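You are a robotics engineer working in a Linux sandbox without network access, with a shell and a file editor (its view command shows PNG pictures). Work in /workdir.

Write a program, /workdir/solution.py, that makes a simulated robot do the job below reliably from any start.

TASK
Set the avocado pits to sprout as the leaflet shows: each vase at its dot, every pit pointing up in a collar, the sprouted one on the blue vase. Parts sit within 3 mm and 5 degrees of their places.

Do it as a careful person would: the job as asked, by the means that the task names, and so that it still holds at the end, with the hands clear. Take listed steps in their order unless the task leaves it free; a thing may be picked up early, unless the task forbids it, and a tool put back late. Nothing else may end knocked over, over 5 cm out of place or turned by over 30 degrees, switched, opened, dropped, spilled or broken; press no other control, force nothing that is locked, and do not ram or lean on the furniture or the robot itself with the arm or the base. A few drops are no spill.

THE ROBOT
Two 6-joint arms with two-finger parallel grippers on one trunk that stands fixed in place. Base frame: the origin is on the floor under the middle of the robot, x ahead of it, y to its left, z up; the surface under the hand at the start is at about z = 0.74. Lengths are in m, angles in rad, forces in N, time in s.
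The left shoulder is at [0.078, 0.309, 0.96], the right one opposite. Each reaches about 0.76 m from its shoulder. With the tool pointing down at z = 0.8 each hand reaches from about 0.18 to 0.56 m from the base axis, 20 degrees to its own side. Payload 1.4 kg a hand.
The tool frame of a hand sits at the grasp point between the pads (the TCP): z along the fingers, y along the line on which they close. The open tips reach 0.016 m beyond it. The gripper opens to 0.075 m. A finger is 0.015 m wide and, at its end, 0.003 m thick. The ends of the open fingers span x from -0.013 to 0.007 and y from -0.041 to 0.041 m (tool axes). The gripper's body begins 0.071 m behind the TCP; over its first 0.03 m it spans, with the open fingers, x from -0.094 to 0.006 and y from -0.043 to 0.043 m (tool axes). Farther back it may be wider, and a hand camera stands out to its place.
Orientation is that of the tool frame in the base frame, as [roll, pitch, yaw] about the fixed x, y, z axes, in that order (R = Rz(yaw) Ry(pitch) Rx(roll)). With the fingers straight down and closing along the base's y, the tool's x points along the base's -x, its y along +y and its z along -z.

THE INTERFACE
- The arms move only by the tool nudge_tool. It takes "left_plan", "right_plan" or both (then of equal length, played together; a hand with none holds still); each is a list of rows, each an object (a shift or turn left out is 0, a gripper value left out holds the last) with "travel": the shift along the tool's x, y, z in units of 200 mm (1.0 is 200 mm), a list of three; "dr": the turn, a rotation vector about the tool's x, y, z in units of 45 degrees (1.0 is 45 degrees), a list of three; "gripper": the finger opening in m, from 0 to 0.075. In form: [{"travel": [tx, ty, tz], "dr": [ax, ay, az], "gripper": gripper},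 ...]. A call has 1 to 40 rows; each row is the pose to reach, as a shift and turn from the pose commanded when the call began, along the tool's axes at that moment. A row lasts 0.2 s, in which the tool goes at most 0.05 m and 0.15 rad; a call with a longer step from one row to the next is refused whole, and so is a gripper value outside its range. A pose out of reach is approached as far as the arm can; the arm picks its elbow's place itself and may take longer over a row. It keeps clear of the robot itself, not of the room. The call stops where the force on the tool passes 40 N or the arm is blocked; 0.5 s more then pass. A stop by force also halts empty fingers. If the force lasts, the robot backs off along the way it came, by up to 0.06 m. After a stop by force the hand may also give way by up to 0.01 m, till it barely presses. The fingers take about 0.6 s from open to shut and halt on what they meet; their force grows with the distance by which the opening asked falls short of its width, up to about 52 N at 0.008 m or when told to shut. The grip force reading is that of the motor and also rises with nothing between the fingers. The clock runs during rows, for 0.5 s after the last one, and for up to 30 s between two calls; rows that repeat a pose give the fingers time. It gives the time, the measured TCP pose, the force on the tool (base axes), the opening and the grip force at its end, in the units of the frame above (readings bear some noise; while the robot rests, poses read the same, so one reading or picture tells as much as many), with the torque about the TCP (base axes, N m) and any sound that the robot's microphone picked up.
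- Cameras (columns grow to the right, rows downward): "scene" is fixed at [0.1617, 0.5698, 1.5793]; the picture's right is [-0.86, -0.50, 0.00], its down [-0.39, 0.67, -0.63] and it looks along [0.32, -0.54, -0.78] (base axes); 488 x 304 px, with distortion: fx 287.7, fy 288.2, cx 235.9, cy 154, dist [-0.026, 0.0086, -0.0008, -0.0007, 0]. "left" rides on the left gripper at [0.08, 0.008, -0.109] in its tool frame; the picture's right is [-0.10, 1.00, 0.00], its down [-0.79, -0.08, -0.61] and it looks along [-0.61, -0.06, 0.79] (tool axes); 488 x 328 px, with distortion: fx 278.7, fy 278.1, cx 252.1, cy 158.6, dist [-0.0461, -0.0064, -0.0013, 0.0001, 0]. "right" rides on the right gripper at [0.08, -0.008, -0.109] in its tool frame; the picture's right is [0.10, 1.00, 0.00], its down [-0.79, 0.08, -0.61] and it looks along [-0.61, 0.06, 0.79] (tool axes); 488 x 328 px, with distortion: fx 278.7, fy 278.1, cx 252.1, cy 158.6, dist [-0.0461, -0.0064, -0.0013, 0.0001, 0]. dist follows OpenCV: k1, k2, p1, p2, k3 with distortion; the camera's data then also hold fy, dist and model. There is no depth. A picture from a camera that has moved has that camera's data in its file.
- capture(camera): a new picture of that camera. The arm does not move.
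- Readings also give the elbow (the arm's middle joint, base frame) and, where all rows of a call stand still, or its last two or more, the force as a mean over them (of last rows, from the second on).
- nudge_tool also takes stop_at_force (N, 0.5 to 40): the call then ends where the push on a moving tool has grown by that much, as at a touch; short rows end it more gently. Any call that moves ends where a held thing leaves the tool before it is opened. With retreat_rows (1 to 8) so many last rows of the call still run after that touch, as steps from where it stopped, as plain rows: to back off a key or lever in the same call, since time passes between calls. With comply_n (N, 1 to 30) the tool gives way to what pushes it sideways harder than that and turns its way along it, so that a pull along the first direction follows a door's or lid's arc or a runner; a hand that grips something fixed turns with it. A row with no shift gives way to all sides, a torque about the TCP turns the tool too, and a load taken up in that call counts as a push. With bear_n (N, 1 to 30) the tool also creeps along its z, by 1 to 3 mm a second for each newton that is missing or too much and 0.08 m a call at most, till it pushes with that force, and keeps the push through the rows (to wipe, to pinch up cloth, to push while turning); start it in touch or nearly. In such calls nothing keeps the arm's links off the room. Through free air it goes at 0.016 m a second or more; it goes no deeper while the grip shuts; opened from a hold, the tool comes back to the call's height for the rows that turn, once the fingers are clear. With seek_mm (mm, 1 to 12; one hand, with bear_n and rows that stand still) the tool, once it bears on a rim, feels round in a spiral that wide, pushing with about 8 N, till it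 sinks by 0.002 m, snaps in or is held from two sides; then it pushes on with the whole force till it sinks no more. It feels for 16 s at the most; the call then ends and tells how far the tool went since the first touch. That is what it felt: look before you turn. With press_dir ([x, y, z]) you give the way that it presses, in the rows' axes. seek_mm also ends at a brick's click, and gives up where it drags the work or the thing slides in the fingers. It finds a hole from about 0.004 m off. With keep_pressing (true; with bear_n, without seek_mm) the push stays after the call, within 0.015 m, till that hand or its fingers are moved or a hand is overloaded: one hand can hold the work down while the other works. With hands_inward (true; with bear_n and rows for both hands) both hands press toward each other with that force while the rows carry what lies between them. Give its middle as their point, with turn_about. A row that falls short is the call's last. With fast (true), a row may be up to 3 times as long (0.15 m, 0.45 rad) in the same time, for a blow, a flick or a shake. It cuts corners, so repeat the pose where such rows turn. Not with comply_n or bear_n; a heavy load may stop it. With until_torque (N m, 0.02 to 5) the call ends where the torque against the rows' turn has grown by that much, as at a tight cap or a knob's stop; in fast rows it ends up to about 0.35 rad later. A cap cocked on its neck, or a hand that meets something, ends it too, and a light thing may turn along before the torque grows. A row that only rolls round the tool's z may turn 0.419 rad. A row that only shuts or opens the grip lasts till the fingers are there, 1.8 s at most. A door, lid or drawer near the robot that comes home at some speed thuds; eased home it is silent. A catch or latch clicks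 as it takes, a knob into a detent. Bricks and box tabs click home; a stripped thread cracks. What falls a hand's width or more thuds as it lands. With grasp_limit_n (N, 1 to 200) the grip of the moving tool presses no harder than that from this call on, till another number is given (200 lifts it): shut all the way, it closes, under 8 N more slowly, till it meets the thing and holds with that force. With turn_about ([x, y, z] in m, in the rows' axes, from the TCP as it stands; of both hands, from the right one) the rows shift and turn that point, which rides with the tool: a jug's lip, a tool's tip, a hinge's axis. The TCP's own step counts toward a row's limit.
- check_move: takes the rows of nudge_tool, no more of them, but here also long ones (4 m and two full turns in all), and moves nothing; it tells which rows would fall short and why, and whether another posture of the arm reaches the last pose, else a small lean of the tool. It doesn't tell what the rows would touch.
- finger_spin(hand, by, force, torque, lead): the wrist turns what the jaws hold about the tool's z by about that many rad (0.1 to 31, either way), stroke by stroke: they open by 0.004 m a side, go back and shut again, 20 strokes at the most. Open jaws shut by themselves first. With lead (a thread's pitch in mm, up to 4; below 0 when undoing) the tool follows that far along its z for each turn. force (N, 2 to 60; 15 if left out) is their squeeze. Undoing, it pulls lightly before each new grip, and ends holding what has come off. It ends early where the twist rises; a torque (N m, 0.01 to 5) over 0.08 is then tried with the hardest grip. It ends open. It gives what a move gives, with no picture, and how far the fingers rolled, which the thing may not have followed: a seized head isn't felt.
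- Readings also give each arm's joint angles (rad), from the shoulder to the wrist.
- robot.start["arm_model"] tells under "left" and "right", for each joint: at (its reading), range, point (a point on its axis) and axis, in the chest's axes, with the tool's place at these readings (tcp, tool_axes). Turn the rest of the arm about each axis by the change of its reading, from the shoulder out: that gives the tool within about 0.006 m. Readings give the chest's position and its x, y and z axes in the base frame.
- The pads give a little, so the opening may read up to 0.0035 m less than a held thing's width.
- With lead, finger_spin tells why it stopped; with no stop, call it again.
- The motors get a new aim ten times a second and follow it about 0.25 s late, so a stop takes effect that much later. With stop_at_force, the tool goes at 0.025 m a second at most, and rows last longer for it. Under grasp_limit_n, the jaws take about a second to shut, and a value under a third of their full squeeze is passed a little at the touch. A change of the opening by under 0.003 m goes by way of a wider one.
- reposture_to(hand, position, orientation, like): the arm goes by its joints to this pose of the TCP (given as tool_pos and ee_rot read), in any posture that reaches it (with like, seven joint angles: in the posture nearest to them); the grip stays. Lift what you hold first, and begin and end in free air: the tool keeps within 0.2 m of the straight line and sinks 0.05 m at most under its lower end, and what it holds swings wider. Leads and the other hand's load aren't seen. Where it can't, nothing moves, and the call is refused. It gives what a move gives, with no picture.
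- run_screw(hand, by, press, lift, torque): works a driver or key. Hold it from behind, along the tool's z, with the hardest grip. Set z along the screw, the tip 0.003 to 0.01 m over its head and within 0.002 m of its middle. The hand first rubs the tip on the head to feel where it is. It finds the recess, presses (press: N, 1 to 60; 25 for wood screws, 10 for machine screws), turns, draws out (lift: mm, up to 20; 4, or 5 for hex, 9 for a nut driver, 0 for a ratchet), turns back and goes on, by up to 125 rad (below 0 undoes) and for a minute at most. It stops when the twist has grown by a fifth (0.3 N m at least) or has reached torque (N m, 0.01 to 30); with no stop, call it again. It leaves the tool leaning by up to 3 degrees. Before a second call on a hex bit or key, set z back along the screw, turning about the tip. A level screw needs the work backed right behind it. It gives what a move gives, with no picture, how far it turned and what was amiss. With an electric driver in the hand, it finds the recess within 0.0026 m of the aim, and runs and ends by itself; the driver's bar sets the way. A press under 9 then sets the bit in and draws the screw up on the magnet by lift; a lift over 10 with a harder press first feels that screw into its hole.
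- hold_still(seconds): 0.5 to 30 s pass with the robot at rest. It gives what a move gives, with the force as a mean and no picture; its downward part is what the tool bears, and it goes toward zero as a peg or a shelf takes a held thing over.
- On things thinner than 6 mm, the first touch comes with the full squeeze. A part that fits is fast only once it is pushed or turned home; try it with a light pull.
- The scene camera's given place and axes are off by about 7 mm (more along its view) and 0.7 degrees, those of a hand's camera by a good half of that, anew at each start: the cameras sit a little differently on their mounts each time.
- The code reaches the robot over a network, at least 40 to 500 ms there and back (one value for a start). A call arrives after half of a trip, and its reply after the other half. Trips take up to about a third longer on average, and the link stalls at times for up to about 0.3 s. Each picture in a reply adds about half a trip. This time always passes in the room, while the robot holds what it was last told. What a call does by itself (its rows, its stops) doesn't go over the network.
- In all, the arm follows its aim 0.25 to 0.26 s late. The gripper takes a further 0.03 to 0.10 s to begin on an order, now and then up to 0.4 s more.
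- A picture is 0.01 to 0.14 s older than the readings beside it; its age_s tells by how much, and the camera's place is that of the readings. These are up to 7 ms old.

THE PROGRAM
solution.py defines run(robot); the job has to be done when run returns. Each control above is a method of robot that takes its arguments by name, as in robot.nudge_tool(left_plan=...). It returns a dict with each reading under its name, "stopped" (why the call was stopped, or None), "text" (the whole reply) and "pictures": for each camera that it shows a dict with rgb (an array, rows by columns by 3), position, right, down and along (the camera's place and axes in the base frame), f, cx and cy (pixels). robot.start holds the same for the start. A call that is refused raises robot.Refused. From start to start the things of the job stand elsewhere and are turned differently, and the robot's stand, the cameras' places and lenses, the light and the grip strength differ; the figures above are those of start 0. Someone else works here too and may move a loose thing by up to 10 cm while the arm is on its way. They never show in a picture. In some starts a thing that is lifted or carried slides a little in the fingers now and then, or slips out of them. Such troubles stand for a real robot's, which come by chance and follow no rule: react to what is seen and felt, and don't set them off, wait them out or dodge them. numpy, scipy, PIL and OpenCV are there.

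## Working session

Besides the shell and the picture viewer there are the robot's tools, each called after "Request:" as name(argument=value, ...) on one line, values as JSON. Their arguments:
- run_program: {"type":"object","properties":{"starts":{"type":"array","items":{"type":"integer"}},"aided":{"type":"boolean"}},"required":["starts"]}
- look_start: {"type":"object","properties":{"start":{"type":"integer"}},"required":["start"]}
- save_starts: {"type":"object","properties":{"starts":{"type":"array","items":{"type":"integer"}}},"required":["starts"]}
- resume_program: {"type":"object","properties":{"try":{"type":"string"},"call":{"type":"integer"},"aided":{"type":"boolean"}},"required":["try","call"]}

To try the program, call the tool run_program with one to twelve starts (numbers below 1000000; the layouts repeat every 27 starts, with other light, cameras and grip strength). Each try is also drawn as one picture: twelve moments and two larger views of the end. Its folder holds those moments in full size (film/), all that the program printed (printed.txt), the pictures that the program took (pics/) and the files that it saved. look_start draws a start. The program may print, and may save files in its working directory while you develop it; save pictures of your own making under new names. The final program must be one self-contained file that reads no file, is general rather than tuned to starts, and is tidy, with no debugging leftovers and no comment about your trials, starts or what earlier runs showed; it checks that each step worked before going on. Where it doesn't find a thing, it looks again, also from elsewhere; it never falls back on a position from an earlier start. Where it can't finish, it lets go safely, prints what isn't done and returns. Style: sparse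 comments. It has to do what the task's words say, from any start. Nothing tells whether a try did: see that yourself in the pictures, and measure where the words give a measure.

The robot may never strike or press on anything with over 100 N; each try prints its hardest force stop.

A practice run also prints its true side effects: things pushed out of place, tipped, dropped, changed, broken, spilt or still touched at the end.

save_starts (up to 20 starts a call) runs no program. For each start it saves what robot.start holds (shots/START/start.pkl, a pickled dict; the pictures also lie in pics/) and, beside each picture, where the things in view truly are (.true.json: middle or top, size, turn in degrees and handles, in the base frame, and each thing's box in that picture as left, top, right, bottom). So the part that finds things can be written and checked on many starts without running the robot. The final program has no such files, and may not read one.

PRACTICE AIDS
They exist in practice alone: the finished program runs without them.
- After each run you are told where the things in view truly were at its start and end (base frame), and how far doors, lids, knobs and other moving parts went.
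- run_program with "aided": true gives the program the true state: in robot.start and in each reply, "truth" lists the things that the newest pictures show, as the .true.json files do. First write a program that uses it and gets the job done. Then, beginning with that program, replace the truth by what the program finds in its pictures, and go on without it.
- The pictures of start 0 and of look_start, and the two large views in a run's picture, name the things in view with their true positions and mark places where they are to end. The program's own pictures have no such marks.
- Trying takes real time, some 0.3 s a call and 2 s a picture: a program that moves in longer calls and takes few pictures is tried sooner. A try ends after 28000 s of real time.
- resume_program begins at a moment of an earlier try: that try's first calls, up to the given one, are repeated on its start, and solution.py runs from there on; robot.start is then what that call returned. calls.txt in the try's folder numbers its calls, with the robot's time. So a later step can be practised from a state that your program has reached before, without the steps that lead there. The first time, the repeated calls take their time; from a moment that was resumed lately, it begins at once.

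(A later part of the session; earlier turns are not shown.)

```bash
cd /workdir; cat src/scene.py; cat src/arm.py
```

```text
from plan import *

VASES = ('orange', 'green', 'blue')
# How high a part's foot sits over the foot of what carries it.
ON_STAND, COLLAR_SINK, PIT_IN_COLLAR = 0.0065, 0.0100, 0.011
# The merits at which a fit counts as a likely, and as a sure, find.
LIKELY = {'vase': 0.35, 'collar': 0.42, 'pit': 0.55}
SURE = {'vase': 0.6, 'collar': 0.66, 'pit': 0.72}
TRUNK = [Box(pose(np.eye(3), centre), size) for centre, size in [
    ([0, 0, 0.43], [0.345, 0.54, 0.865]), ([-0.1, 0, 0.6], [0.22, 0.8, 1.2]),
    ([0.06, 0.3, 0.5], [0.15, 0.15, 1.02]), ([0.06, -0.3, 0.5], [0.15, 0.15, 1.02])]]


class Part:
    """body is None while the part's place is unknown. sound tells if it sits well at its seat; None until checked.

    gauged tells that its attitude is known better than a single view shows it.
    """

    def __init__(self, name):
        self.name, self.shape = name, SHAPES[name]
        self.body, self.last_place, self.merit, self.sound = None, None, 0.0, None
        self.gauged, self.refusals = False, 0

    def lose(self):
        self.last_place = self.body.centre if self.body else self.last_place
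        self.body, self.sound, self.gauged = None, None, False


class Scene:
    """What is known of the table: the fixtures, and each part's body where it was last seen."""

    def __init__(self, board):
        self.board, self.block, self.leaflet, self.stands = board, None, None, []
        self.parts = [Part(name) for name in (*VASES, 'collar', 'collar', 'collar', 'pit', 'pit', 'sprout')]
        self.order = 0

    def things(self, *without):
        bodies = [part.body for part in self.parts if part not in without]
        return [thing for thing in (self.board, self.block, self.leaflet, *self.stands, *bodies)
                if thing and thing not in without]

    def zone(self, low, high):
        """A box by its bounds from the board's middle: to the left, toward the robot, and over the table."""
        low, high = np.array(low), np.array(high)
        return Box(self.board.T @ pose(np.eye(3), (low + high) / 2 - BOARD_SIZE[2] / 2 * UP), high - low)

    def obstacles(self, *without):
        """The things, and the surroundings that are not surveyed and so are given a wide berth."""
        beyond = [self.zone((0.56, -0.6, 0), (1.2, 0.3, 0.08)), self.zone((0.7, -0.6, 0), (1.2, 0.3, 0.3)),
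                  self.zone((-0.9, -0.6, 0), (-0.57, 0.4, 0.8)), *TRUNK]
        if self.leaflet is None:
            beyond += [self.zone((-0.6, -0.6, 0), (0.6, -0.17, 0.28)), self.zone((-0.6, -0.2, 0), (0.6, 0.27, 0.13))]
        return self.things(*without) + beyond

    def surroundings(self, *without):
        """The obstacles at a grasp. The fingertips may come closer to a seated collar than to anything else."""
        snug = [part.body for part in self.parts if part.sound and part.name == 'collar']
        return [solid.moved(pose(np.eye(3), -0.003 * UP)) if solid in snug else solid for solid in self.obstacles(*without)]

    def unknown(self):
        """The space that a lost part may be in."""
        return self.zone((-0.6, -0.3, 0), (0.6, 0.3, 0.12))

    def ground(self, P):
        """The points of the table, board or block straight under some points."""
        P = np.array(P, float)
        P[..., 2] = TABLE_Z
        for slab, top in ((self.board, BOARD_Z), (self.block, BLOCK_Z)):
            P[..., 2] = np.where(np.all(np.abs(slab.local(P)[..., :2]) < slab.size[:2] / 2, -1), top, P[..., 2])
        return P

    def levelled(self, body):
        """The body stood upright, or a vase laid flat, on what seems to carry it; None if it does not rest so."""
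        shape, levels = body.shape, self.ground(body.centre + 0.012 * circle(6)[0])[:, 2]
        if shape.kind == 'vase' and abs(body.axis[2]) < 0.06:
            axis = unit(body.axis * [1, 1, 0])
        elif body.tilt < (0.17 if shape.kind == 'vase' else 0.1):
            axis, levels = UP, [BOARD_Z + ON_STAND] if shape.kind == 'pit' else [*levels, BLOCK_Z - SOCKET_DEPTH]
        else:
            return None
        rest = min((resting(shape, axis, body.centre[:2], z) for z in levels), key=lambda b: abs(b.centre - body.centre)[2])
        return rest if abs(rest.centre - body.centre)[2] < 0.006 else None

    def upheld(self, body, others):
        """Whether a body touches things all round its middle, as it must to stay where it is."""
        P = apply(body.T, body.shape.skin)
        gaps = np.min([P[:, 2] - TABLE_Z, *[thing.distance(P) for thing in others]], 0)
        touches = P[gaps < (0.011 if body.shape.kind == 'pit' else 0.005)] - body.centre
        return len(touches) > 0 and (touches @ circle(12)[0].T).max(0).min() > -0.008

    def refit(self, body, views, sd, others):
        fit = judge(fit_solid(body, views, sd, others), views, others)
        fit.merit *= 1.0 if self.upheld(fit.solid, others) else 0.5
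        return fit

    def identify(self, shape, place, views, others):
        """The best fit of a shape near a point on the ground, in any attitude."""
        def polish(fit):
            nearest = best_views(fit.solid, views, others, 4)
            return self.refit(fit.solid, nearest, [0.08] * 3 + [0.002] * 3, others) if nearest else fit

        levels = set(self.ground(place + 0.015 * circle(6)[0])[:, 2] + ON_STAND * (shape.kind == 'pit'))
        guesses = [resting(shape, UP, place[:2], z) for z in levels]
        chosen = best_views(guesses[0], views, others, 3)
        if not chosen:
            return None
        fits = [polish(self.refit(guess, chosen, [0.04] * 3 + [0.007, 0.007, 0.004], others)) for guess in guesses]
        if max(fit.merit for fit in fits) < SURE[shape.kind]:
            tipped = [self.refit(resting(shape, axis, place[:2], place[2]), chosen, [0.18] * 3 + [0.008, 0.008, 0.004], others)
                      for axis in attitudes(shape)]
            fits += map(polish, sorted(tipped, key=lambda fit: -fit.support * (fit.fill > 0.1))[:4])
        return max(fits, key=lambda fit: fit.merit)

    def search_grid(self):
        return self.ground(apply(self.board.T, ground_grid((-0.57, 0.53), (-0.34, 0.36), 0.005, 0)))

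    def least_seen(self, views, tried):
        """The point most worth a look for the lost parts."""
        P = self.search_grid()[::6, ::6].reshape(-1, 3) + 0.015 * UP
        P = P[np.min([solid.distance(P) for solid in self.things() + TRUNK], 0) > 0.01]
        P = P[~self.leaflet.crossed(np.array([0.2, self.leaflet.centre[1], 1.2]), P)]
        places = [part.last_place for part in self.lost() if part.last_place is not None]
        worth = 0.05 + sum(np.exp(-np.sum((P - place)[:, :2] ** 2, 1) / 0.12 ** 2) for place in places) * np.ones(len(P))
        for view in views:
            eye = view.C[:3, 3]
            worth[view.shows(P, 20) & (np.linalg.norm(P - eye, axis=1) < 0.55) & in_sight(P, eye, self.things())] *= 0.3
        for place in tried:
            worth[np.linalg.norm(P - place, axis=1) < 0.07] *= 0.3
        return P[np.argmax(np.exp(-np.sum((P[:, None] - P) ** 2, 2) / 0.06 ** 2) @ worth)]

    def stopovers(self, part, clear_of=None, axes=None):
        """Poses at free, flat spots where a part may be put down to be taken anew."""
        shape = part.shape
        P = self.ground(apply(self.board.T, ground_grid((-0.45, 0.46), (-0.08, 0.23), 0.02, 0)).reshape(-1, 3))
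        ring = self.ground(P[:, None] + (shape.height / 2 + 0.015) * circle(12)[0])
        flat = np.all(ring[..., 2] == P[:, None, 2], 1) & (P[:, 2] < BLOCK_Z)
        room = np.min([thing.distance(P + 0.025 * UP) for thing in self.things(part, self.board)], 0)
        reach = np.min([np.linalg.norm((P - arm_base(hand))[:, :2], axis=1) for hand in HANDS], 0)
        worth = np.minimum(room, 0.13) - 0.5 * np.abs(reach - 0.38) - 0.1 * np.linalg.norm(P - part.body.centre, axis=1)
        free, spots = flat & (room > shape.height / 2 + 0.025), []
        if clear_of is not None:
            free &= np.linalg.norm(P - clear_of, axis=1) > 0.12
        while len(spots) < 3 and free.any():
            spots.append(P[np.argmax(np.where(free, worth, -np.inf))])
            free &= np.linalg.norm(P - spots[-1], axis=1) > 0.09
        lying = [rz(a) @ ry(np.pi / 2) @ UP for a in HEADINGS[::3]]
        axes = axes or {'vase': [UP, *lying], 'collar': [UP], 'pit': lying * int(part.body.tilt > 0.7)}[shape.kind]
        stands = [Body(shape, shifted(stand.T, ON_STAND * UP)) for stand in self.stands if shape.kind == 'pit']
        return ([body for body in stands if not self.clashes(body, part)] +
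                [resting(shape, axis, spot[:2], spot[2]) for spot in spots for axis in axes])

    def clashes(self, body, *without):
        P, things = apply(body.T, body.shape.skin), self.things(*without)
        return P[:, 2].min() < TABLE_Z - 0.005 or any(
            thing.distance(P).min() < -0.006 or np.median(thing.distance(P)) < 0.002 for thing in things)

    def lost(self):
        return [part for part in self.parts if part.body is None]

    def find_parts(self, views, ghosts=()):
        """Looks in some views for every lost part, passing over the places of known look-alikes."""
        grid = self.search_grid()
        for name in (*VASES, 'collar', 'pit'):
            lost = [part for part in self.lost() if part.shape.tint == name]
            if not lost:
                continue
            at_seats = [Body(SHAPES[name], seat) for seat in self.free_seats(name)]
            chosen = [(body, best_views(body, views, self.things(), 3)) for body in at_seats]
            found = [self.refit(body, seen, [0.05] * 3 + [0.003] * 3, self.things()) for body, seen in chosen if seen]
            found = [fit for fit in found if fit.merit > 0.8 * SURE[SHAPES[name].kind]]
            for place in colour_peaks(SHAPES[name], views, grid, self.leaflet, 8):
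                others = self.things() + [fit.solid for fit in found if fit.merit > SURE[SHAPES[name].kind]]
                if min(thing.distance(place + 0.022 * UP) for thing in others) < 0.008:
                    continue
                fit = self.identify(SHAPES[name], place, views, others)
                print('   ?', name, place, fit and (round(fit.support, 2), round(fit.fill, 2), round(fit.merit, 2), round(np.degrees(fit.solid.tilt)), self.clashes(fit.solid)))  #dbg
                if fit and fit.merit > LIKELY[fit.solid.shape.kind] and not self.clashes(fit.solid):
                    if all(np.linalg.norm(fit.solid.centre - ghost) > 0.03 for ghost in ghosts):
                        found.append(fit)
                if sum(fit.merit > SURE[fit.solid.shape.kind] for fit in found) >= len(lost):
                    break
            for fit in sorted(found, key=lambda fit: -fit.merit):
                leafy = name == 'pit' and leafiness(fit.solid, views) > 0.25
                if name == 'pit': print('   leaf', leafiness(fit.solid, views))  #dbg
                part = next((part for part in lost if part.body is None and (part.name == 'sprout') == leafy), None)
                if part and not self.clashes(fit.solid):
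                    part.body, part.merit = Body(part.shape, (self.levelled(fit.solid) or fit.solid).T), fit.merit

    def note_stands(self):
        for part in self.parts:
            body = part.body
            if body and body.shape.kind == 'pit' and body.tilt < 0.3 and abs(body.foot[2] - BOARD_Z - ON_STAND) < 0.005:
                spot = np.append(body.foot[:2], BOARD_Z)
                if all(np.linalg.norm(stand.foot - spot) > 0.03 for stand in self.stands):
                    self.stands.append(Body(STAND, pose(np.eye(3), spot)))

    def dots(self, views):
        """For each dot's place in sight on the block's near face, how much it has that dot's colour."""
        scores, span = [], np.arange(-4, 5, 2) / 1000
        for k, name in zip((1, 0, -1), VASES):
            P = apply(self.block.T, lattice(k * SOCKET_PITCH + span, [BLOCK_SIZE[1] / 2 + 0.001], span))
            seen = [view.sample(view.colour(name), view.project(P)).mean() for view in views
                    if unit(view.C[:3, 3] - P[12]) @ self.block.T[:3, 1] > 0.3 and view.shows(P).all() and
                    in_sight(P, view.C[:3, 3], self.things(self.block), 0.003).all()]
            scores += [np.median(seen)] if seen else []
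        return scores

    def carrier(self, name, level):
        return self.seated(name, level - 1).body if level else self.block

    def seat(self, name, level, under=None):
        """Where the vase of that name (level 0), its collar (1) or its pit (2) belongs, given what is under it."""
        under = under or self.carrier(name, level)
        if level == 0:
            return pose(np.eye(3), under.socket(self.order * (1 - VASES.index(name))))
        return pose(np.eye(3), under.foot + under.axis * (under.shape.height - COLLAR_SINK if level == 1 else PIT_IN_COLLAR))

    def candidates(self, name, level):
        wanted = (name, 'collar', 'sprout' if name == 'blue' else 'pit')[level]
        return [part for part in self.parts if part.name == wanted]

    def seated(self, name, level):
        """The part that is at that seat, be it askew."""
        if level and not self.seated(name, level - 1):
            return None
        seat = self.seat(name, level)[:3, 3]
        return next((part for part in self.candidates(name, level) if part.body and
                     np.linalg.norm(part.body.centre - seat - part.shape.height / 2 * UP) < 0.025), None)

    def stack(self, name):
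        return list(filter(None, (self.seated(name, level) for level in range(3))))

    def stack_of(self, part):
        return next((stack for stack in map(self.stack, VASES) if part in stack), [part])

    def free_seats(self, tint):
        """The empty seats that a part of this tint could be sitting in."""
        steps = [(name, len(self.stack(name))) for name in VASES if self.order]
        return [self.seat(name, level) for name, level in steps if (name, 'collar', 'pit', None)[level] == tint]

    def removal(self, part):
        carry = plan_removal(part.body, self.surroundings(part), self.stopovers(part, clear_of=part.body.centre))
        return carry and (part, carry)

    def next_carry(self, name, level):
        """The part to take next and its carry: toward that seat, or else out of the way of what belongs there."""
        there, goal = self.seated(name, level), Body(self.candidates(name, level)[0].shape, self.seat(name, level))
        parts = [there] if there else [part for part in self.candidates(name, level) if part.body and not part.sound]

        def toward_seat(*without):
            plans = [(part, plan_carry(part.body, goal, self.surroundings(part, *without), partial(self.stopovers, part)))
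                     for part in parts if not self.clashes(goal, part, *without)]
            return min([plan for plan in plans if plan[1]], key=lambda plan: plan[1].cost, default=None)

        def nearness(other):
            return min(np.linalg.norm(other.body.centre - body.centre) for body in [goal, *[part.body for part in parts]])

        if there and there is not self.stack(name)[-1]:
            return self.removal(self.stack(name)[-1])
        plan = toward_seat()
        if plan or not parts:
            return plan
        near = sorted([part for part in self.parts if part.body and not part.sound and part not in parts], key=nearness)[:3]
        for group in [[other] for other in near] + [near]:
            for other in group if toward_seat(*group) else []:
                plan = self.removal(other)
                if plan:
                    return plan
        return None

    def is_done(self, name, level):
        return bool(getattr(self.seated(name, level), 'sound', None))
from calib import *


class Arm:
    """One arm, moved in terms of where its tool really is."""

    trace, shots = [], []  #dbg

    def __init__(self, robot, hand):
        self.robot, self.hand = robot, hand
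        self.errors, self.mount, self.slate = ERROR_MEAN.copy(), nominal_mount(hand), None
        self.q, self.swing, self.stopped = joints_of(hand, robot.start[hand + '_joint angles']), 0.0, None
        self.note(robot.start)
        self.aim, self.lag = self.read, np.zeros(6)

    def note(self, reply):
        hand, waist = self.hand, self.q[0]
        self.q = joints_of(hand, reply[hand + '_joint angles'])
        self.read = pose(Rotation.from_euler('xyz', reply[hand + '_ee_rot']).as_matrix(), reply[hand + '_tool_pos'])
        exact = ik(hand, self.read)
        if exact is not None and np.abs(exact - self.q).max() < 0.002:
            self.q = (self.q + exact) / 2
        self.swing = np.clip(self.swing + (self.q[0] - waist) / max(-self.errors[PLAY], 1e-4), -1, 1)
        self.width = reply[hand + '_width']
        self.force = np.array(reply.get(hand + '_mean force', reply[hand + '_contact_force']))

    @property
    def tool(self):
        return true_tool(self.hand, self.errors, self.q, self.swing)

    def joints_for(self, T):
        """The joint readings at which the tool really is at T."""
        q = postures(self.hand, T)[0]
        turn = q[0] - postures(self.hand, self.tool)[0][0]
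        swing = np.sign(turn) if abs(turn) > 0.0006 else self.swing
        for _ in range(3):
            q = postures(self.hand, fk(self.hand, q) @ inv(true_tool(self.hand, self.errors, q, swing)) @ T)[0]
        return np.clip(q + max(FORE_BEND + LEAST_BEND - q[2], 0) * np.array([0, -0.5, 1, -0.5, 0, 0]), Q_LOW, Q_HIGH)

    def send(self, aims, opening=None, **options):
        """Plays a list of commanded poses; False if the robot stopped on the way."""
        for first in range(0, len(aims), 40):
            rows = []
            for T in aims[first:first + 40]:
                D = inv(self.aim) @ T
                rows.append({'travel': (D[:3, 3] / 0.2).tolist(), 'dr': (rotvec(D[:3, :3]) / (np.pi / 4)).tolist()})
                if opening is not None:
                    rows[-1]['gripper'] = float(opening)
            reply = self.robot.nudge_tool(**{self.hand + '_plan': rows}, **options)
            self.note(reply)
            self.stopped = reply['stopped'] or ('fell short' if 'out of reach' in reply['text'] else None)
            self.trace.append((self.hand, postures(self.hand, T)[0], self.q, len(rows), bool(self.stopped), options))  #dbg
            self.aim = self.read if self.stopped else T
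            self.lag += 0.35 * (np.append(rotvec(self.read[:3, :3] @ self.aim[:3, :3].T), (self.read - self.aim)[:3, 3]) - self.lag)
            if self.stopped: print('    STOP', self.stopped[:130], self.force, self.width, reply['text'][-400:] * ('short' in self.stopped))  #dbg
            if self.stopped:
                return False
        return True

    def travel(self, poses, opening=None):
        """Goes through tool poses, by the joints."""
        way = [postures(self.hand, self.aim)[0], *map(self.joints_for, poses)]
        aims = []
        for a, b in zip(way[:-1], way[1:]):
            shift, turn = gap(fk(self.hand, a), fk(self.hand, b))
            n = int(max(np.abs(b - a).max() / 0.08, shift / 0.025, turn / 0.08)) + 2
            while True:
                part = fk(self.hand, a + (b - a) * (1 - np.cos(np.linspace(0, np.pi, n + 1)))[:, None] / 2)
                if np.all(np.array([gap(A, B) for A, B in zip(part[:-1], part[1:])]) < [0.045, 0.14]):
                    break
                n += 2
            aims += list(part[1:])
        if not self.send(aims + aims[-1:], opening):
            return False
        if gap(self.read, self.aim)[0] > 0.006:
            print('    late', (self.read - self.aim)[:3, 3] * 1e3, self.q[2])  #dbg
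            self.send([self.aim] * 5)
        held_back = np.linalg.norm(np.maximum((self.read - self.aim)[:3, 3], [-1, -1, 0])) > 0.011
        if held_back:
            self.send(aims[::-1][:8])
        return not held_back

    def glide(self, aim, step=0.008, **options):
        """Goes straight to a commanded pose."""
        shift, turn = gap(self.aim, aim)
        return self.send([*between(self.aim, aim, int(max(shift / step, turn / 0.05)) + 1), aim], **options)

    def move(self, T, **options):
        """Takes the tool straight to T, allowing for the way that it has lately trailed its command."""
        aim = fk(self.hand, self.joints_for(T)) @ inv(fk(self.hand, self.q)) @ self.read
        return self.glide(pose(rot(-self.lag[:3]) @ aim[:3, :3], aim[:3, 3] - self.lag[3:]), **options)

    def settle(self, T, within, **options):
        """Moves to T, and again while the joints' friction leaves the tool short of it."""
        for _ in range(7):
            if gap(self.tool, T)[0] < within and gap(self.tool, T)[1] < 0.008:
                break
            if not self.move(T, **options):
                return False
        return True

    def lower(self, T, stage):
        """Lowers the tool to T in stages, righting its course at each, till it rests; gives the height that is left."""
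        stalls, above = 0, self.tool[2, 3] - T[2, 3]
        while above > 0.0004 and stalls < 2:
            step, before = min(stage, above), above
            free = self.move(shifted(T, (above - step) * UP), stop_at_force=12)
            above = self.tool[2, 3] - T[2, 3]
            stalls += 2 * (not free) + (before - above < 0.35 * step)
            print('      lower', (self.tool - T)[:3, 3] * 1e3, self.force, 'lag %.1f' % ((self.read - self.aim)[2, 3] * 1e3))  #dbg
        return above

    def alight(self, T):
        """Comes straight down on T without pressing, anew if it lands to one side; gives the height that is left."""
        for _ in range(5):
            self.settle(shifted(T, 0.0025 * UP), 0.0008)
            self.glide(shifted(self.aim, (T - self.tool)[2, 3] * UP), 0.001, stop_at_force=12)
            miss = (self.tool - T)[:3, 3]
            print('      alight', miss * 1e3, self.force)  #dbg
            if np.hypot(*miss[:2]) < 0.001 and miss[2] < 0.001:
                break
        return miss[2]

    def grip(self, opening, **options):
        return self.send([self.aim] * 3, opening, **options)

    def look(self):
        return self.view(self.robot.capture(camera=self.hand)['pictures'][self.hand])

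    def view(self, pic):
        view = View(pic, self.tool @ self.mount)
        view.pic, view.hand, view.q, view.swing, view.width = pic, self.hand, self.q, self.swing, self.width
        self.shots.append(dict(pic=pic, hand=self.hand, q=self.q, swing=self.swing, width=self.width, truth=self.robot.truth, n=len(self.trace), things=self.robot.things()))  #dbg
        self.prepare(view)
        return view

    def prepare(self, view):
        view.hide(apply(inv(self.mount), gripper_skin(view.width)))
        if self.slate is not None:
            view.balance(self.slate)
```

```bash
cd /workdir; cat src/watch.py; cat src/dev.py; cat src/parts.py
```

```text
from arm import *
from scene import *

NEARLY_SHUT = 0.004
# Where to look from the board's middle (left, toward the robot), then azimuth, elevation, distance and roll.
SURVEY = {
    'left': [(0.1, 0.14, -0.5, 1.2, 0.33, -0.6), (0.3, -0.05, -0.4, 0.6, 0.4, -0.3), (0.36, 0.03, 0.3, 0.95, 0.38, 0),
             (0.05, -0.03, 0, 0.45, 0.38, 0), (0, 0, -0.1, 0.85, 0.42, 0.6)],
    'right': [(-0.05, 0.14, 0.5, 1.2, 0.33, 0.6), (0.22, 0.05, 0.3, 0.65, 0.45, 0.3), (-0.05, -0.03, 0, 0.45, 0.38, 0),
              (-0.22, 0.03, -0.2, 0.8, 0.34, 0), (0, 0, 0.1, 0.85, 0.42, -0.6)],
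}


class Trouble(Exception):
    pass


class Watch:
    """Moves the arms about and keeps the scene up to date with their cameras."""

    def __init__(self, robot):
        self.robot, self.scene, self.busy = robot, None, None
        self.arms = {hand: Arm(robot, hand) for hand in HANDS}

    def park(self, hand):
        """Where a hand waits: to its own side, the right one short of the wall."""
        if hand == 'left':
            return pose(tool_axes(0.3, 0), [0.24, 0.45, 1.02])
        return pose(tool_axes(0, 0), [0.25, max(self.scene.board.centre[1] - 0.47, -0.42) if self.scene else -0.3, 1.02])

    def obstacles(self, hand):
        other = 'right' if hand == 'left' else 'left'
        return self.scene.obstacles() + [Box(shifted(self.park(other), 0.16 * UP), [0.26, 0.18, 0.38]),
                                         Box(pose(np.eye(3), arm_base(other) + [0.02, 0, 0.14]), [0.16, 0.16, 0.4])]

    def use(self, hand):
        """Gives an arm, with the other one out of its way."""
        if self.busy not in (None, hand):
            self.go(self.arms[self.busy], self.park(self.busy))
        self.busy = hand
        return self.arms[hand]

    def go(self, arm, T, opening=None, held=None, wary=False):
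        """Takes a free way to T; a wary one also keeps above wherever a lost part might be."""
        width, solids = max(arm.width, opening or 0), self.obstacles(arm.hand)
        if wary:
            self.rise(arm)
        way = route(arm.hand, arm.tool, T, width, solids + [self.scene.unknown()] * wary, held)
        if way is None or not arm.travel(way, opening):
            raise Trouble('the %s arm found no free way' % arm.hand)

    def rise(self, arm):
        for height in np.arange(TABLE_Z + 0.17 - arm.tool[2, 3], 0.01, -0.02):
            way = between(arm.tool, shifted(arm.tool, height * UP), 8)
            q, room = postures(arm.hand, way)
            if room.min() > 0.05 and clearance(arm.hand, q, way, arm.width, self.obstacles(arm.hand)).min() > 0.002:
                return arm.move(way[-1], step=0.015)
        return False

    def look_at(self, hand, target, azimuth, *wish, without=()):
        """A view of a point from about an azimuth to the arm's own direction; None where the hand cannot get one."""
        x, y, _ = target - arm_base(hand)
        wary = bool(self.scene.lost())
        solids = self.obstacles(hand) + [self.scene.unknown()] * wary
        T = vantage(hand, target, (np.arctan2(y, x) + azimuth, *wish), NEARLY_SHUT, solids, self.scene.things(*without))
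        if T is None:
            return None
        arm = self.use(hand)
        self.go(arm, T, NEARLY_SHUT, wary=wary)
        return arm.look()

    def looks(self, target, azimuths, elevation, distance, without=()):
        """A view of a point from each azimuth, by whichever hand is better placed."""
        views = []
        for azimuth in azimuths:
            hands = sorted(HANDS, key=lambda hand: np.linalg.norm(target - arm_base(hand)) - 0.1 * (hand == self.busy))
            tries = (self.look_at(hand, target, azimuth, elevation, distance, 0, without=without) for hand in hands)
            views.append(next(filter(None, tries), None))
        return list(filter(None, views))

    def sweep(self):
        """Views of the whole work area, by both hands."""
        hands, scene = sorted(HANDS, key=lambda hand: hand != self.busy), self.scene
        views = [self.look_at(hand, apply(scene.board.T, [left, near, 0.04]), *wish, without=[scene.block, *scene.parts])
                 for hand in hands for left, near, *wish in SURVEY[hand]]
        return list(filter(None, views))

    def survey(self):
        """Finds the board, calibrates the arms on it and on the block, and finds everything else."""
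        opened, views = [], []
        for hand, arm in self.arms.items():
            arm.travel([self.park(hand)], OPEN)
        for hand in ('right', 'left'):
            arm = self.arms[hand]
            arm.travel([pose(tool_axes(-0.25 * SIDE[hand], 0.35), [0.3, 0.03 + 0.17 * SIDE[hand], 1.08])])
            opened.append(arm.look())
            arm.grip(NEARLY_SHUT)
            views.append(arm.look())
            if hand == 'right':
                arm.travel([self.park(hand)])
        self.busy = 'left'
        self.scene = scene = Scene(self.calibrate(views, opened).board)
        self.arms['right'].travel([self.park('right')])
        views += self.sweep()
        calibration = self.calibrate(views, opened)
        calibration.add_block(block_places(views, 1)[0])
        supports = calibration.learn(views)
        print('calibration', supports)  #dbg
        if np.median(supports) < 0.6:
            raise Trouble('the block was not found')
        self.adopt(calibration, views)
        self.calibration, scene.board, scene.block = calibration, calibration.board, calibration.block
        scene.leaflet = find_leaflet(views[::2], scene.board, scene.things()).solid
        self.search(views, thorough=True)
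        scene.note_stands()
        scene.order = self.read_dots(views)

    def read_dots(self, views):
        """+1 if the block's dots face the robot, -1 if that face is blank and so the dots are on the far one."""
        face = apply(self.scene.block.T, [0, BLOCK_SIZE[1] / 2 + 0.025, 0.01])
        for azimuth in (0.0, 0.5, -0.5, 1.0):
            dots = self.scene.dots(views)
            print('dots', dots)  #dbg
            if len(dots) > 1 and not 0.05 < np.median(dots) < 0.2:
                return 1 if np.median(dots) > 0.12 else -1
            views = views + self.looks(face, [azimuth], 0.6, 0.26)
        raise Trouble('the dots could not be read')

    def calibrate(self, views, opened):
        for hand, arm in self.arms.items():
            arm.mount = find_mount(hand, [view for view in opened + views if view.hand == hand][:5])[0]
        for view in views:
            self.arms[view.hand].prepare(view)
        calibration = Calibration({hand: arm.mount for hand, arm in self.arms.items()}, board_places(views[:2], 1)[0])
        calibration.learn(views)
        self.adopt(calibration, views)
        return calibration

    def adopt(self, calibration, views):
        for hand, arm in self.arms.items():
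            own = [view for view in views if view.hand == hand]
            arm.errors, arm.slate = calibration.errors(hand), slate_colour(own, calibration.board)
            for view in own:
                view.balance(arm.slate)

    def search(self, views, thorough=False):
        """Looks for the lost parts: near where they last were, then wherever the views show least.

        Each find gets a closer look, unless it is a sure one from thorough views.
        """
        scene, ghosts, tried = self.scene, [], []
        for _ in range(12):
            lost = scene.lost()
            if views:
                scene.find_parts(views, ghosts)
            for part in lost:
                if part.body and not (thorough and part.merit > SURE[part.shape.kind]):
                    place = part.body.centre
                    ghosts += [] if self.confirm(part, views) else [place]
            if not scene.lost():
                return
            tried.append(scene.least_seen(views, tried))
            print('   search', [part.name for part in scene.lost()], tried[-1])  #dbg
            views += self.looks(tried[-1], [RNG.uniform(-0.6, 0.6)], 0.95, 0.36)

    def confirm(self, part, views):
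        """Takes a close look at a part, adding to the views; False if it proves to be something else."""
        body, scene, others = part.body, self.scene, self.scene.things(part)
        views += self.looks(body.centre, (-0.5, 0.5), 0.9, 0.26, [part])
        chosen = best_views(body, views, others, 3)
        fits = [scene.refit(body, chosen, [0.1] * 3 + [0.006] * 3, others)] if chosen else []
        if not fits or fits[0].merit < SURE[part.shape.kind]:
            fits.append(scene.identify(part.shape, scene.ground(body.centre), views, others))
        fit = max(filter(None, fits), key=lambda fit: fit.merit, default=None)
        print('   confirm', part.name, body.centre, round(part.merit, 2), [(round(f.support, 2), round(f.fill, 2), round(f.merit, 2), round(np.degrees(f.solid.tilt))) for f in fits if f])  #dbg
        fit and self.log('confirm', fit, chosen[:1])  #dbg
        if fit is None or fit.support < 0.5 or fit.merit < 0.3 or scene.clashes(fit.solid, part):
            part.body = None
            return False
        part.body = scene.levelled(fit.solid) or fit.solid
        return True

    def track(self, part, views, shift=0.004, level=True):
        """Measures a part anew near where it is thought to be; False if it is not there."""
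        others, body = self.scene.things(part), part.body
        fits = [self.scene.refit(body, views, [0.08] * 3 + [shift] * 3, others)]
        rest = level and (body if part.gauged else self.scene.levelled(fits[0].solid if fits[0].support > 0.45 else body))
        if rest:
            lean = 0.02 if body.shape.kind == 'pit' and not part.gauged else 0.004
            fits.append(self.scene.refit(rest, views, [lean, lean, 0.05, shift, shift, 0.001], others))
        fit = fits[-1] if fits[-1].support > fits[0].support - 0.12 else fits[0]
        print('    track', part.name, [(f.count, round(f.support, 2), round(f.fill, 2), round(float(np.degrees(f.solid.tilt)), 1)) for f in fits], (fit.solid.centre - body.centre) * 1e3)  #dbg
        self.log('track ' + part.name, fit, views)  #dbg
        if fit.support < (0.35 if fit.fill > 0.2 else 0.5):
            return False
        part.body = fit.solid
        return True

    def review(self, views):
        """Checks that the block and the parts are still where they were thought to be."""
        scene = self.scene
        others = scene.things(scene.block, scene.board)
        if fit_solid(scene.block, views, [0.001] * 6, others).support < 0.45:
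            guesses = [scene.block, Block.at(block_places(views, 1)[0])]
            fits = [fit_solid(guess, views, [1e-4, 1e-4, 0.03, 0.005, 0.005, 1e-4], others) for guess in guesses]
            scene.block = max(fits, key=lambda fit: fit.support).solid
            print('   block', [f.support for f in fits], scene.block.centre)  #dbg
        stacks = [scene.stack(name) for name in VASES]
        for stack in stacks + [[part] for part in scene.parts if part.body and part not in sum(stacks, [])]:
            for part in stack[::-1]:
                if self.still_there(part, views):
                    part.sound = part.sound if part is stack[-1] else None
                    break
                part.lose()
        self.search(views)

    def still_there(self, part, views):
        """Whether a part is where it was. One that seems to have stirred in its seat is marked for a new check."""
        known = part.body
        chosen = best_views(known, views, self.scene.things(part), 3)
        if chosen and not self.track(part, chosen, level=not part.sound or part.shape.kind == 'vase'):
            return self.gauge(part, [])
        if part.sound:
            still = np.linalg.norm(part.body.centre - known.centre) < 0.006 and part.body.tilt < 0.075
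            part.body, part.sound = known, still or None
        return True

    def gauge(self, part, views):
        """Measures a part from two sides, adding to the views; False if it is not there."""
        views += self.looks(part.body.centre, (-0.7, 0.7), 0.25, 0.2, self.scene.stack_of(part))
        part.gauged, part.sound = False, None
        part.gauged = bool(views) and self.track(part, views, 0.003, level=part.shape.kind == 'vase')
        return part.gauged
import pickle,sys,time
from job import *
np.set_printoptions(precision=2,suppress=True,linewidth=200)
class Rec:
    def __init__(s,r): s.r=r; s.start=r.start; s.Refused=r.Refused; s.truth=r.start.get('truth'); s.n=0; s.clock=0; s.limit=3000
    def capture(s,**k):
        x=s.r.capture(**k); s.truth=x.get('truth'); s.n+=1; return x
    def nudge_tool(s,**k):
        assert s.clock<s.limit,'time'
        x=s.r.nudge_tool(**k); s.clock=x['clock']; return x
    def things(s):
        j=s.job
        return j.scene and [(type(t).__name__,[n for n in SHAPES if SHAPES[n] is getattr(t,'shape',0)],(j.load.body.moved(j.load.arm.tool) if j.load and t is j.load.part.body else t).T) for t in j.scene.things()]
    def __getattr__(s,n): return getattr(s.r,n)
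LOG=[]
def draw(fit,view,k=2):
    im=cv2.resize(np.clip(255*(view.pic['rgb']/255)**.7,0,255).astype(np.uint8),None,fx=k,fy=k,interpolation=cv2.INTER_CUBIC); n=0
    for e in getattr(fit,'edges',[]):
        for u in e.uv:
            if e.view is view: cv2.circle(im,(int((u[0]+.5)*k),int((u[1]+.5)*k)),1,(0,255,0) if fit.agree[n]>.5 else (255,0,255),-1)
            n+=1
    return im
def log(self,tag,fit,views):
    print('[%d]'%len(LOG),end='')
    for v in views:
        im=np.ascontiguousarray(draw(fit,v)[::-1,::-1]); cv2.putText(im,'%d %s'%(len(LOG),tag),(5,25),0,.9,(255,0,255),2); cv2.imwrite('fit%03d.jpg'%len(LOG),im[...,::-1],[cv2.IMWRITE_JPEG_QUALITY,85])
        LOG.append(dict(tag=tag,pic=v.pic,C=v.C,width=v.width,hand=v.hand,slate=v.slate,mount=self.arms[v.hand].mount,T=fit.solid.T,truth=self.robot.truth,
                        things=[(type(t).__name__,[n for n in SHAPES if SHAPES[n] is getattr(t,'shape',0)],t.T) for t in self.scene.things()]))
Watch.log=log
WORD=dict(orange='orange',green='green',blue='blue',collar='collar',pit='plain',sprout='sprouted')
def true(job,part):
    near=job.load.body.moved(job.load.arm.tool).centre if job.load else part.body.centre
    L=sorted([t for t in job.robot.truth or [] if 'centre' in t and any(w in t['name'] for w in ('vase','collar','pit')) and 'block' not in t['name']],key=lambda t:np.linalg.norm(np.array(t['centre'])-near))
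    return [(t['name'].split()[0],t['centre'],t.get('tilt')) for t in L[:2]]
Watch.true=true
class Tee:
    def __init__(s): s.f=open('full.txt','w')
    def write(s,t): s.f.write(t); s.f.flush()
    def flush(s): pass
def dev_run(robot,body):
    out=sys.stdout; sys.stdout=Tee(); job=Job(Rec(robot)); job.robot.job=job; t=time.process_time()
    try: body(job)
    except Exception:
        import traceback; traceback.print_exc(file=sys.stdout)
    finally:
        sys.stdout=out; pickle.dump((LOG,Arm.shots,getattr(job,'calibration',0)),open('log.pkl','wb')); pickle.dump(Arm.trace,open('trace.pkl','wb')); pickle.dump(job.scene,open('scene.pkl','wb'))
        L=open('full.txt').read().split('\n'); print('cpu %.0f pics %d'%(time.process_time()-t,job.robot.n),'done',job.scene and ''.join(str(int(job.scene.is_done(*s))) for s in STEPS),'trouble',sum('TROUBLE' in l for l in L),L[-2][:60])
def restore(job,run):
    L,shots,cal=pickle.load(open(f'/workdir/runs/{run}/log.pkl','rb')); sc=job.scene=pickle.load(open(f'/workdir/runs/{run}/scene.pkl','rb')); job.calibration=cal
    for h,a in job.arms.items():
        a.errors,a.mount=cal.errors(h),cal.mounts[h]; a.slate=[l['slate'] for l in L if l['hand']==h][-1]
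    for i,p in enumerate(sc.parts):
        q=sc.parts[i]=Part(p.name); q.sound,q.merit=p.sound,p.merit; q.body=p.body and Body(q.shape,p.body.T)
from shapes import *


def upright(axis):
    """A rotation whose z is the axis."""
    return rot(np.cross(UP, axis) * angle(UP, axis) / max(np.hypot(*axis[:2]), 1e-9) if axis[2] > -0.99999 else
               [np.pi, 0, 0])


class Shape:
    """A body of revolution. Profiles are (radius, height over the foot) in mm: up the outside, down the inside.

    rings are the creases that show as edges: radius, height, and the shade toward the outside (see Edges).
    """
    CELL, PAD = 0.0005, 0.03

    def __init__(self, kind, tint, outside, inside=(), rings=(), extra=()):
        self.kind, self.tint = kind, tint
        self.outside = np.array(outside, float) / 1000
        self.radius, self.height = self.outside.max(0)
        self.rings = [(r / 1000, z / 1000, shade) for r, z, shade in rings]
        self.profile = np.array([*outside, *extra, *inside], float) / 1000
        self.top = self.profile[:, 1].max()
        self.body = self.distance_table(np.array([*outside, *inside], float) / 1000)
        self.table = self.distance_table(self.profile) if len(extra) else self.body
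        flat = np.c_[self.outside[:, 0], 0 * self.outside[:, 0], self.outside[:, 1]]
        P = polyline(flat, 0.0002)[0][:, ::2]
        self.curve = gaussian_filter1d(P, 1.2, axis=0, mode='nearest')
        slope = unit(np.gradient(gaussian_filter1d(P, 6.0 if kind == 'pit' else 1.5, axis=0, mode='nearest'), axis=0))
        self.normals = np.c_[slope[:, 1], -slope[:, 0]]
        self.skin = np.vstack([circle(max(int(r / 0.0012), 6))[0] * r + z * UP for r, z in
                               [*self.outside[1:-1:3 if kind == 'pit' else 1], *P[::45], *np.array(extra).reshape(-1, 2) / 1000]])

    def distance_table(self, profile):
        ring = np.vstack([profile, profile[::-1] * [-1, 1]])
        mask = np.zeros(np.round(np.array([self.top + 2 * self.PAD, 4 * self.PAD]) / self.CELL * 4).astype(int), np.uint8)
        cv2.fillPoly(mask, [np.round((ring + [2 * self.PAD, self.PAD]) / self.CELL * 4).astype(np.int32)], 1)
        field = np.where(mask, 1 - distance_transform_edt(mask), distance_transform_edt(1 - mask)) * self.CELL / 4
        return field[::4, mask.shape[1] // 2::4].astype(np.float32)

    def distance(self, r, z, table):
        i, j = (z + self.PAD) / self.CELL, r / self.CELL
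        a, b = np.clip(i, 0, table.shape[0] - 1), np.minimum(j, table.shape[1] - 1)
        near = table[(a + 0.5).astype(int), (b + 0.5).astype(int)]
        return near + 0.9 * self.CELL * np.hypot(i - a, j - b)

    def outline(self, eye, spacing):
        """Points, tangents, outward directions, shades and tints of the edges seen from an eye, in the shape's frame."""
        (r, z), (nr, nz) = self.curve.T, self.normals.T
        reach, turn = max(np.hypot(*eye[:2]), 1e-6), rz(np.arctan2(eye[1], eye[0]))
        cos = (nr * r - nz * (eye[2] - z)) / (np.maximum(nr, 1e-6) * reach)
        out = []
        live = (np.minimum(cos[:-1], cos[1:]) < 1) & (np.maximum(cos[:-1], cos[1:]) > -1)
        for run in np.split(np.arange(len(live)), np.flatnonzero(np.diff(live)) + 1):
            if not live[run[0]]:
                continue
            k = np.arange(run[0], run[-1] + 2)
            phi = np.arccos(np.clip(cos[k], -1, 1))
            length = np.append(0, np.cumsum(np.sqrt(np.diff(r[k]) ** 2 + np.diff(z[k]) ** 2 + (r[k][1:] * np.diff(phi)) ** 2)))
            at = np.arange(spacing / 2, length[-1], spacing)
            a, R, Z, NR, NZ = [np.interp(at, length, v) for v in (phi, r[k], z[k], nr[k], nz[k])]
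            for c, s in ((np.cos(a), np.sin(a)), (np.cos(a), -np.sin(a))):
                P, outward = np.c_[R * c, R * s, Z] @ turn.T, np.c_[NR * c, NR * s, NZ] @ turn.T
                out.append((P, unit(np.cross(outward, eye - P)), outward, np.zeros(len(P)), np.full(len(P), 0.6)))
        rim = np.vstack([np.ones((1, 3))] + [o[0] for o in out])
        for R, Z, shade in self.rings:
            radial, tangent = circle(int(2 * np.pi * R / spacing))
            P = radial * R + Z * UP
            fresh = np.linalg.norm(P[:, None] - rim, axis=2).min(1) > 0.7 * spacing
            out.append((P[fresh], tangent[fresh], radial[fresh], np.full(fresh.sum(), shade), np.zeros(fresh.sum())))
        return [np.concatenate(column) for column in zip(*out)]


class Body:
    """A shape at a place: T has its origin at the foot and its z along the axis."""

    def __init__(self, shape, T):
        self.shape, self.T = shape, T

    foot = property(lambda self: self.T[:3, 3])
    axis = property(lambda self: self.T[:3, 2])
    centre = property(lambda self: self.foot + self.axis * self.shape.height / 2)
    bound = property(lambda self: np.hypot(self.shape.radius, self.shape.top - self.shape.height / 2))
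    tilt = property(lambda self: angle(self.axis, UP))

    def moved(self, T):
        return Body(self.shape, T @ self.T)

    def distance(self, P, bare=False):
        d = P - self.foot
        z = d @ self.axis
        r = np.sqrt(np.maximum(np.einsum('...i,...i->...', d, d) - z * z, 0))
        return self.shape.distance(r, z, self.shape.body if bare else self.shape.table)

    def unhidden(self, P, eye):
        past = P[:, None] + unit(eye - P)[:, None] * np.arange(0.002, self.shape.height + 0.02, 0.002)[:, None]
        return self.distance(past, True).min(1) > -0.0006

    def edges(self, view, others=()):
        eye, R = view.C[:3, 3], self.T[:3, :3]
        spacing = np.linalg.norm(eye - self.centre) / (130 if self.shape.kind == 'pit' else 70)
        X, tangent, outward, shade, tint = self.shape.outline(apply(inv(self.T), eye), spacing)
        P = apply(self.T, X)
        free = view.shows(P) & self.unhidden(P, eye)
        free[free] = in_sight(P[free], eye, others, 0.001)
        # The glaze mirrors the table along a vase's flanks, which blurs them and makes them seem thinner.
        flank = (self.shape.kind == 'vase') & (X[:, 2] > 0.0015) & (X[:, 2] < self.shape.height - 0.001)
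        belly = flank & (X[:, 2] < self.shape.height - 0.028)
        P = apply(self.T, X - (0.0003 * flank + 0.0002 * belly)[:, None] * outward)
        return Edges(view, P[free], tangent[free] @ R.T, outward[free] @ R.T, shade[free], tint[free],
                     view.colour(self.shape.tint), (1 + 0.1 * flank + 1.4 * belly)[free])

    def showing(self, view, others=()):
        """The share of the near side that the view can see, and how much of that has the right colour."""
        eye, P = view.C[:3, 3], apply(self.T, self.shape.skin)
        P = P[self.distance(P + 0.004 * unit(eye - P), True) > 0.001]
        P = P[self.unhidden(P, eye) & (self.distance(P, True) < 0.001)]
        seen = P[view.shows(P)]
        seen = seen[in_sight(seen, eye, others, 0.001)]
        if len(seen) < 3:
            return 0.0, 0.0
        return len(seen) / len(P), float(view.sample(view.colour(self.shape.tint), view.project(seen)).mean())


def vase_shape(tint, h):
    lip = h - 0.5
    outside = [(0, 0), (22.8, 0), (23.5, 0.7), (23.5, h - 28), (20.7, h - 18), (19.3, h - 10), (19.5, lip), (16.5, lip)]
    return Shape('vase', tint, outside, [(16.5, h - 10), (20.5, h - 28), (20.5, 4), (0, 4)],
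                 [(19.5, lip, 0), (16.5, lip, 1)])


def pit_shape(extra=()):
    c = np.cos(np.linspace(0, np.pi, 34))
    return Shape('pit', 'pit', np.c_[np.sqrt(1 - c * c) * np.polyval([1.35, -0.4, 3.77, 17.45], c), 22.25 * (1 - c)], extra=extra)


SHAPES = {
    'orange': vase_shape('orange', 70), 'green': vase_shape('green', 90), 'blue': vase_shape('blue', 110),
    'collar': Shape('collar', 'collar', [(0, 0), (14, 0), (14, 9), (27.2, 16), (27.2, 26), (23.4, 26)],
                    [(11.4, 14), (11.4, 0.2), (0, 0.2)], [(27.2, 26, 0), (23.4, 26, 0)]),
    'pit': pit_shape(),
    'sprout': pit_shape([(3, 44.5), (5, 70), (13, 78), (13, 86), (0, 86)]),
}
STAND = Shape('stand', None, [(0, 0), (15.5, 0), (15.5, 10), (11.5, 10)], [(11.5, 0.2), (0, 0.2)])
```

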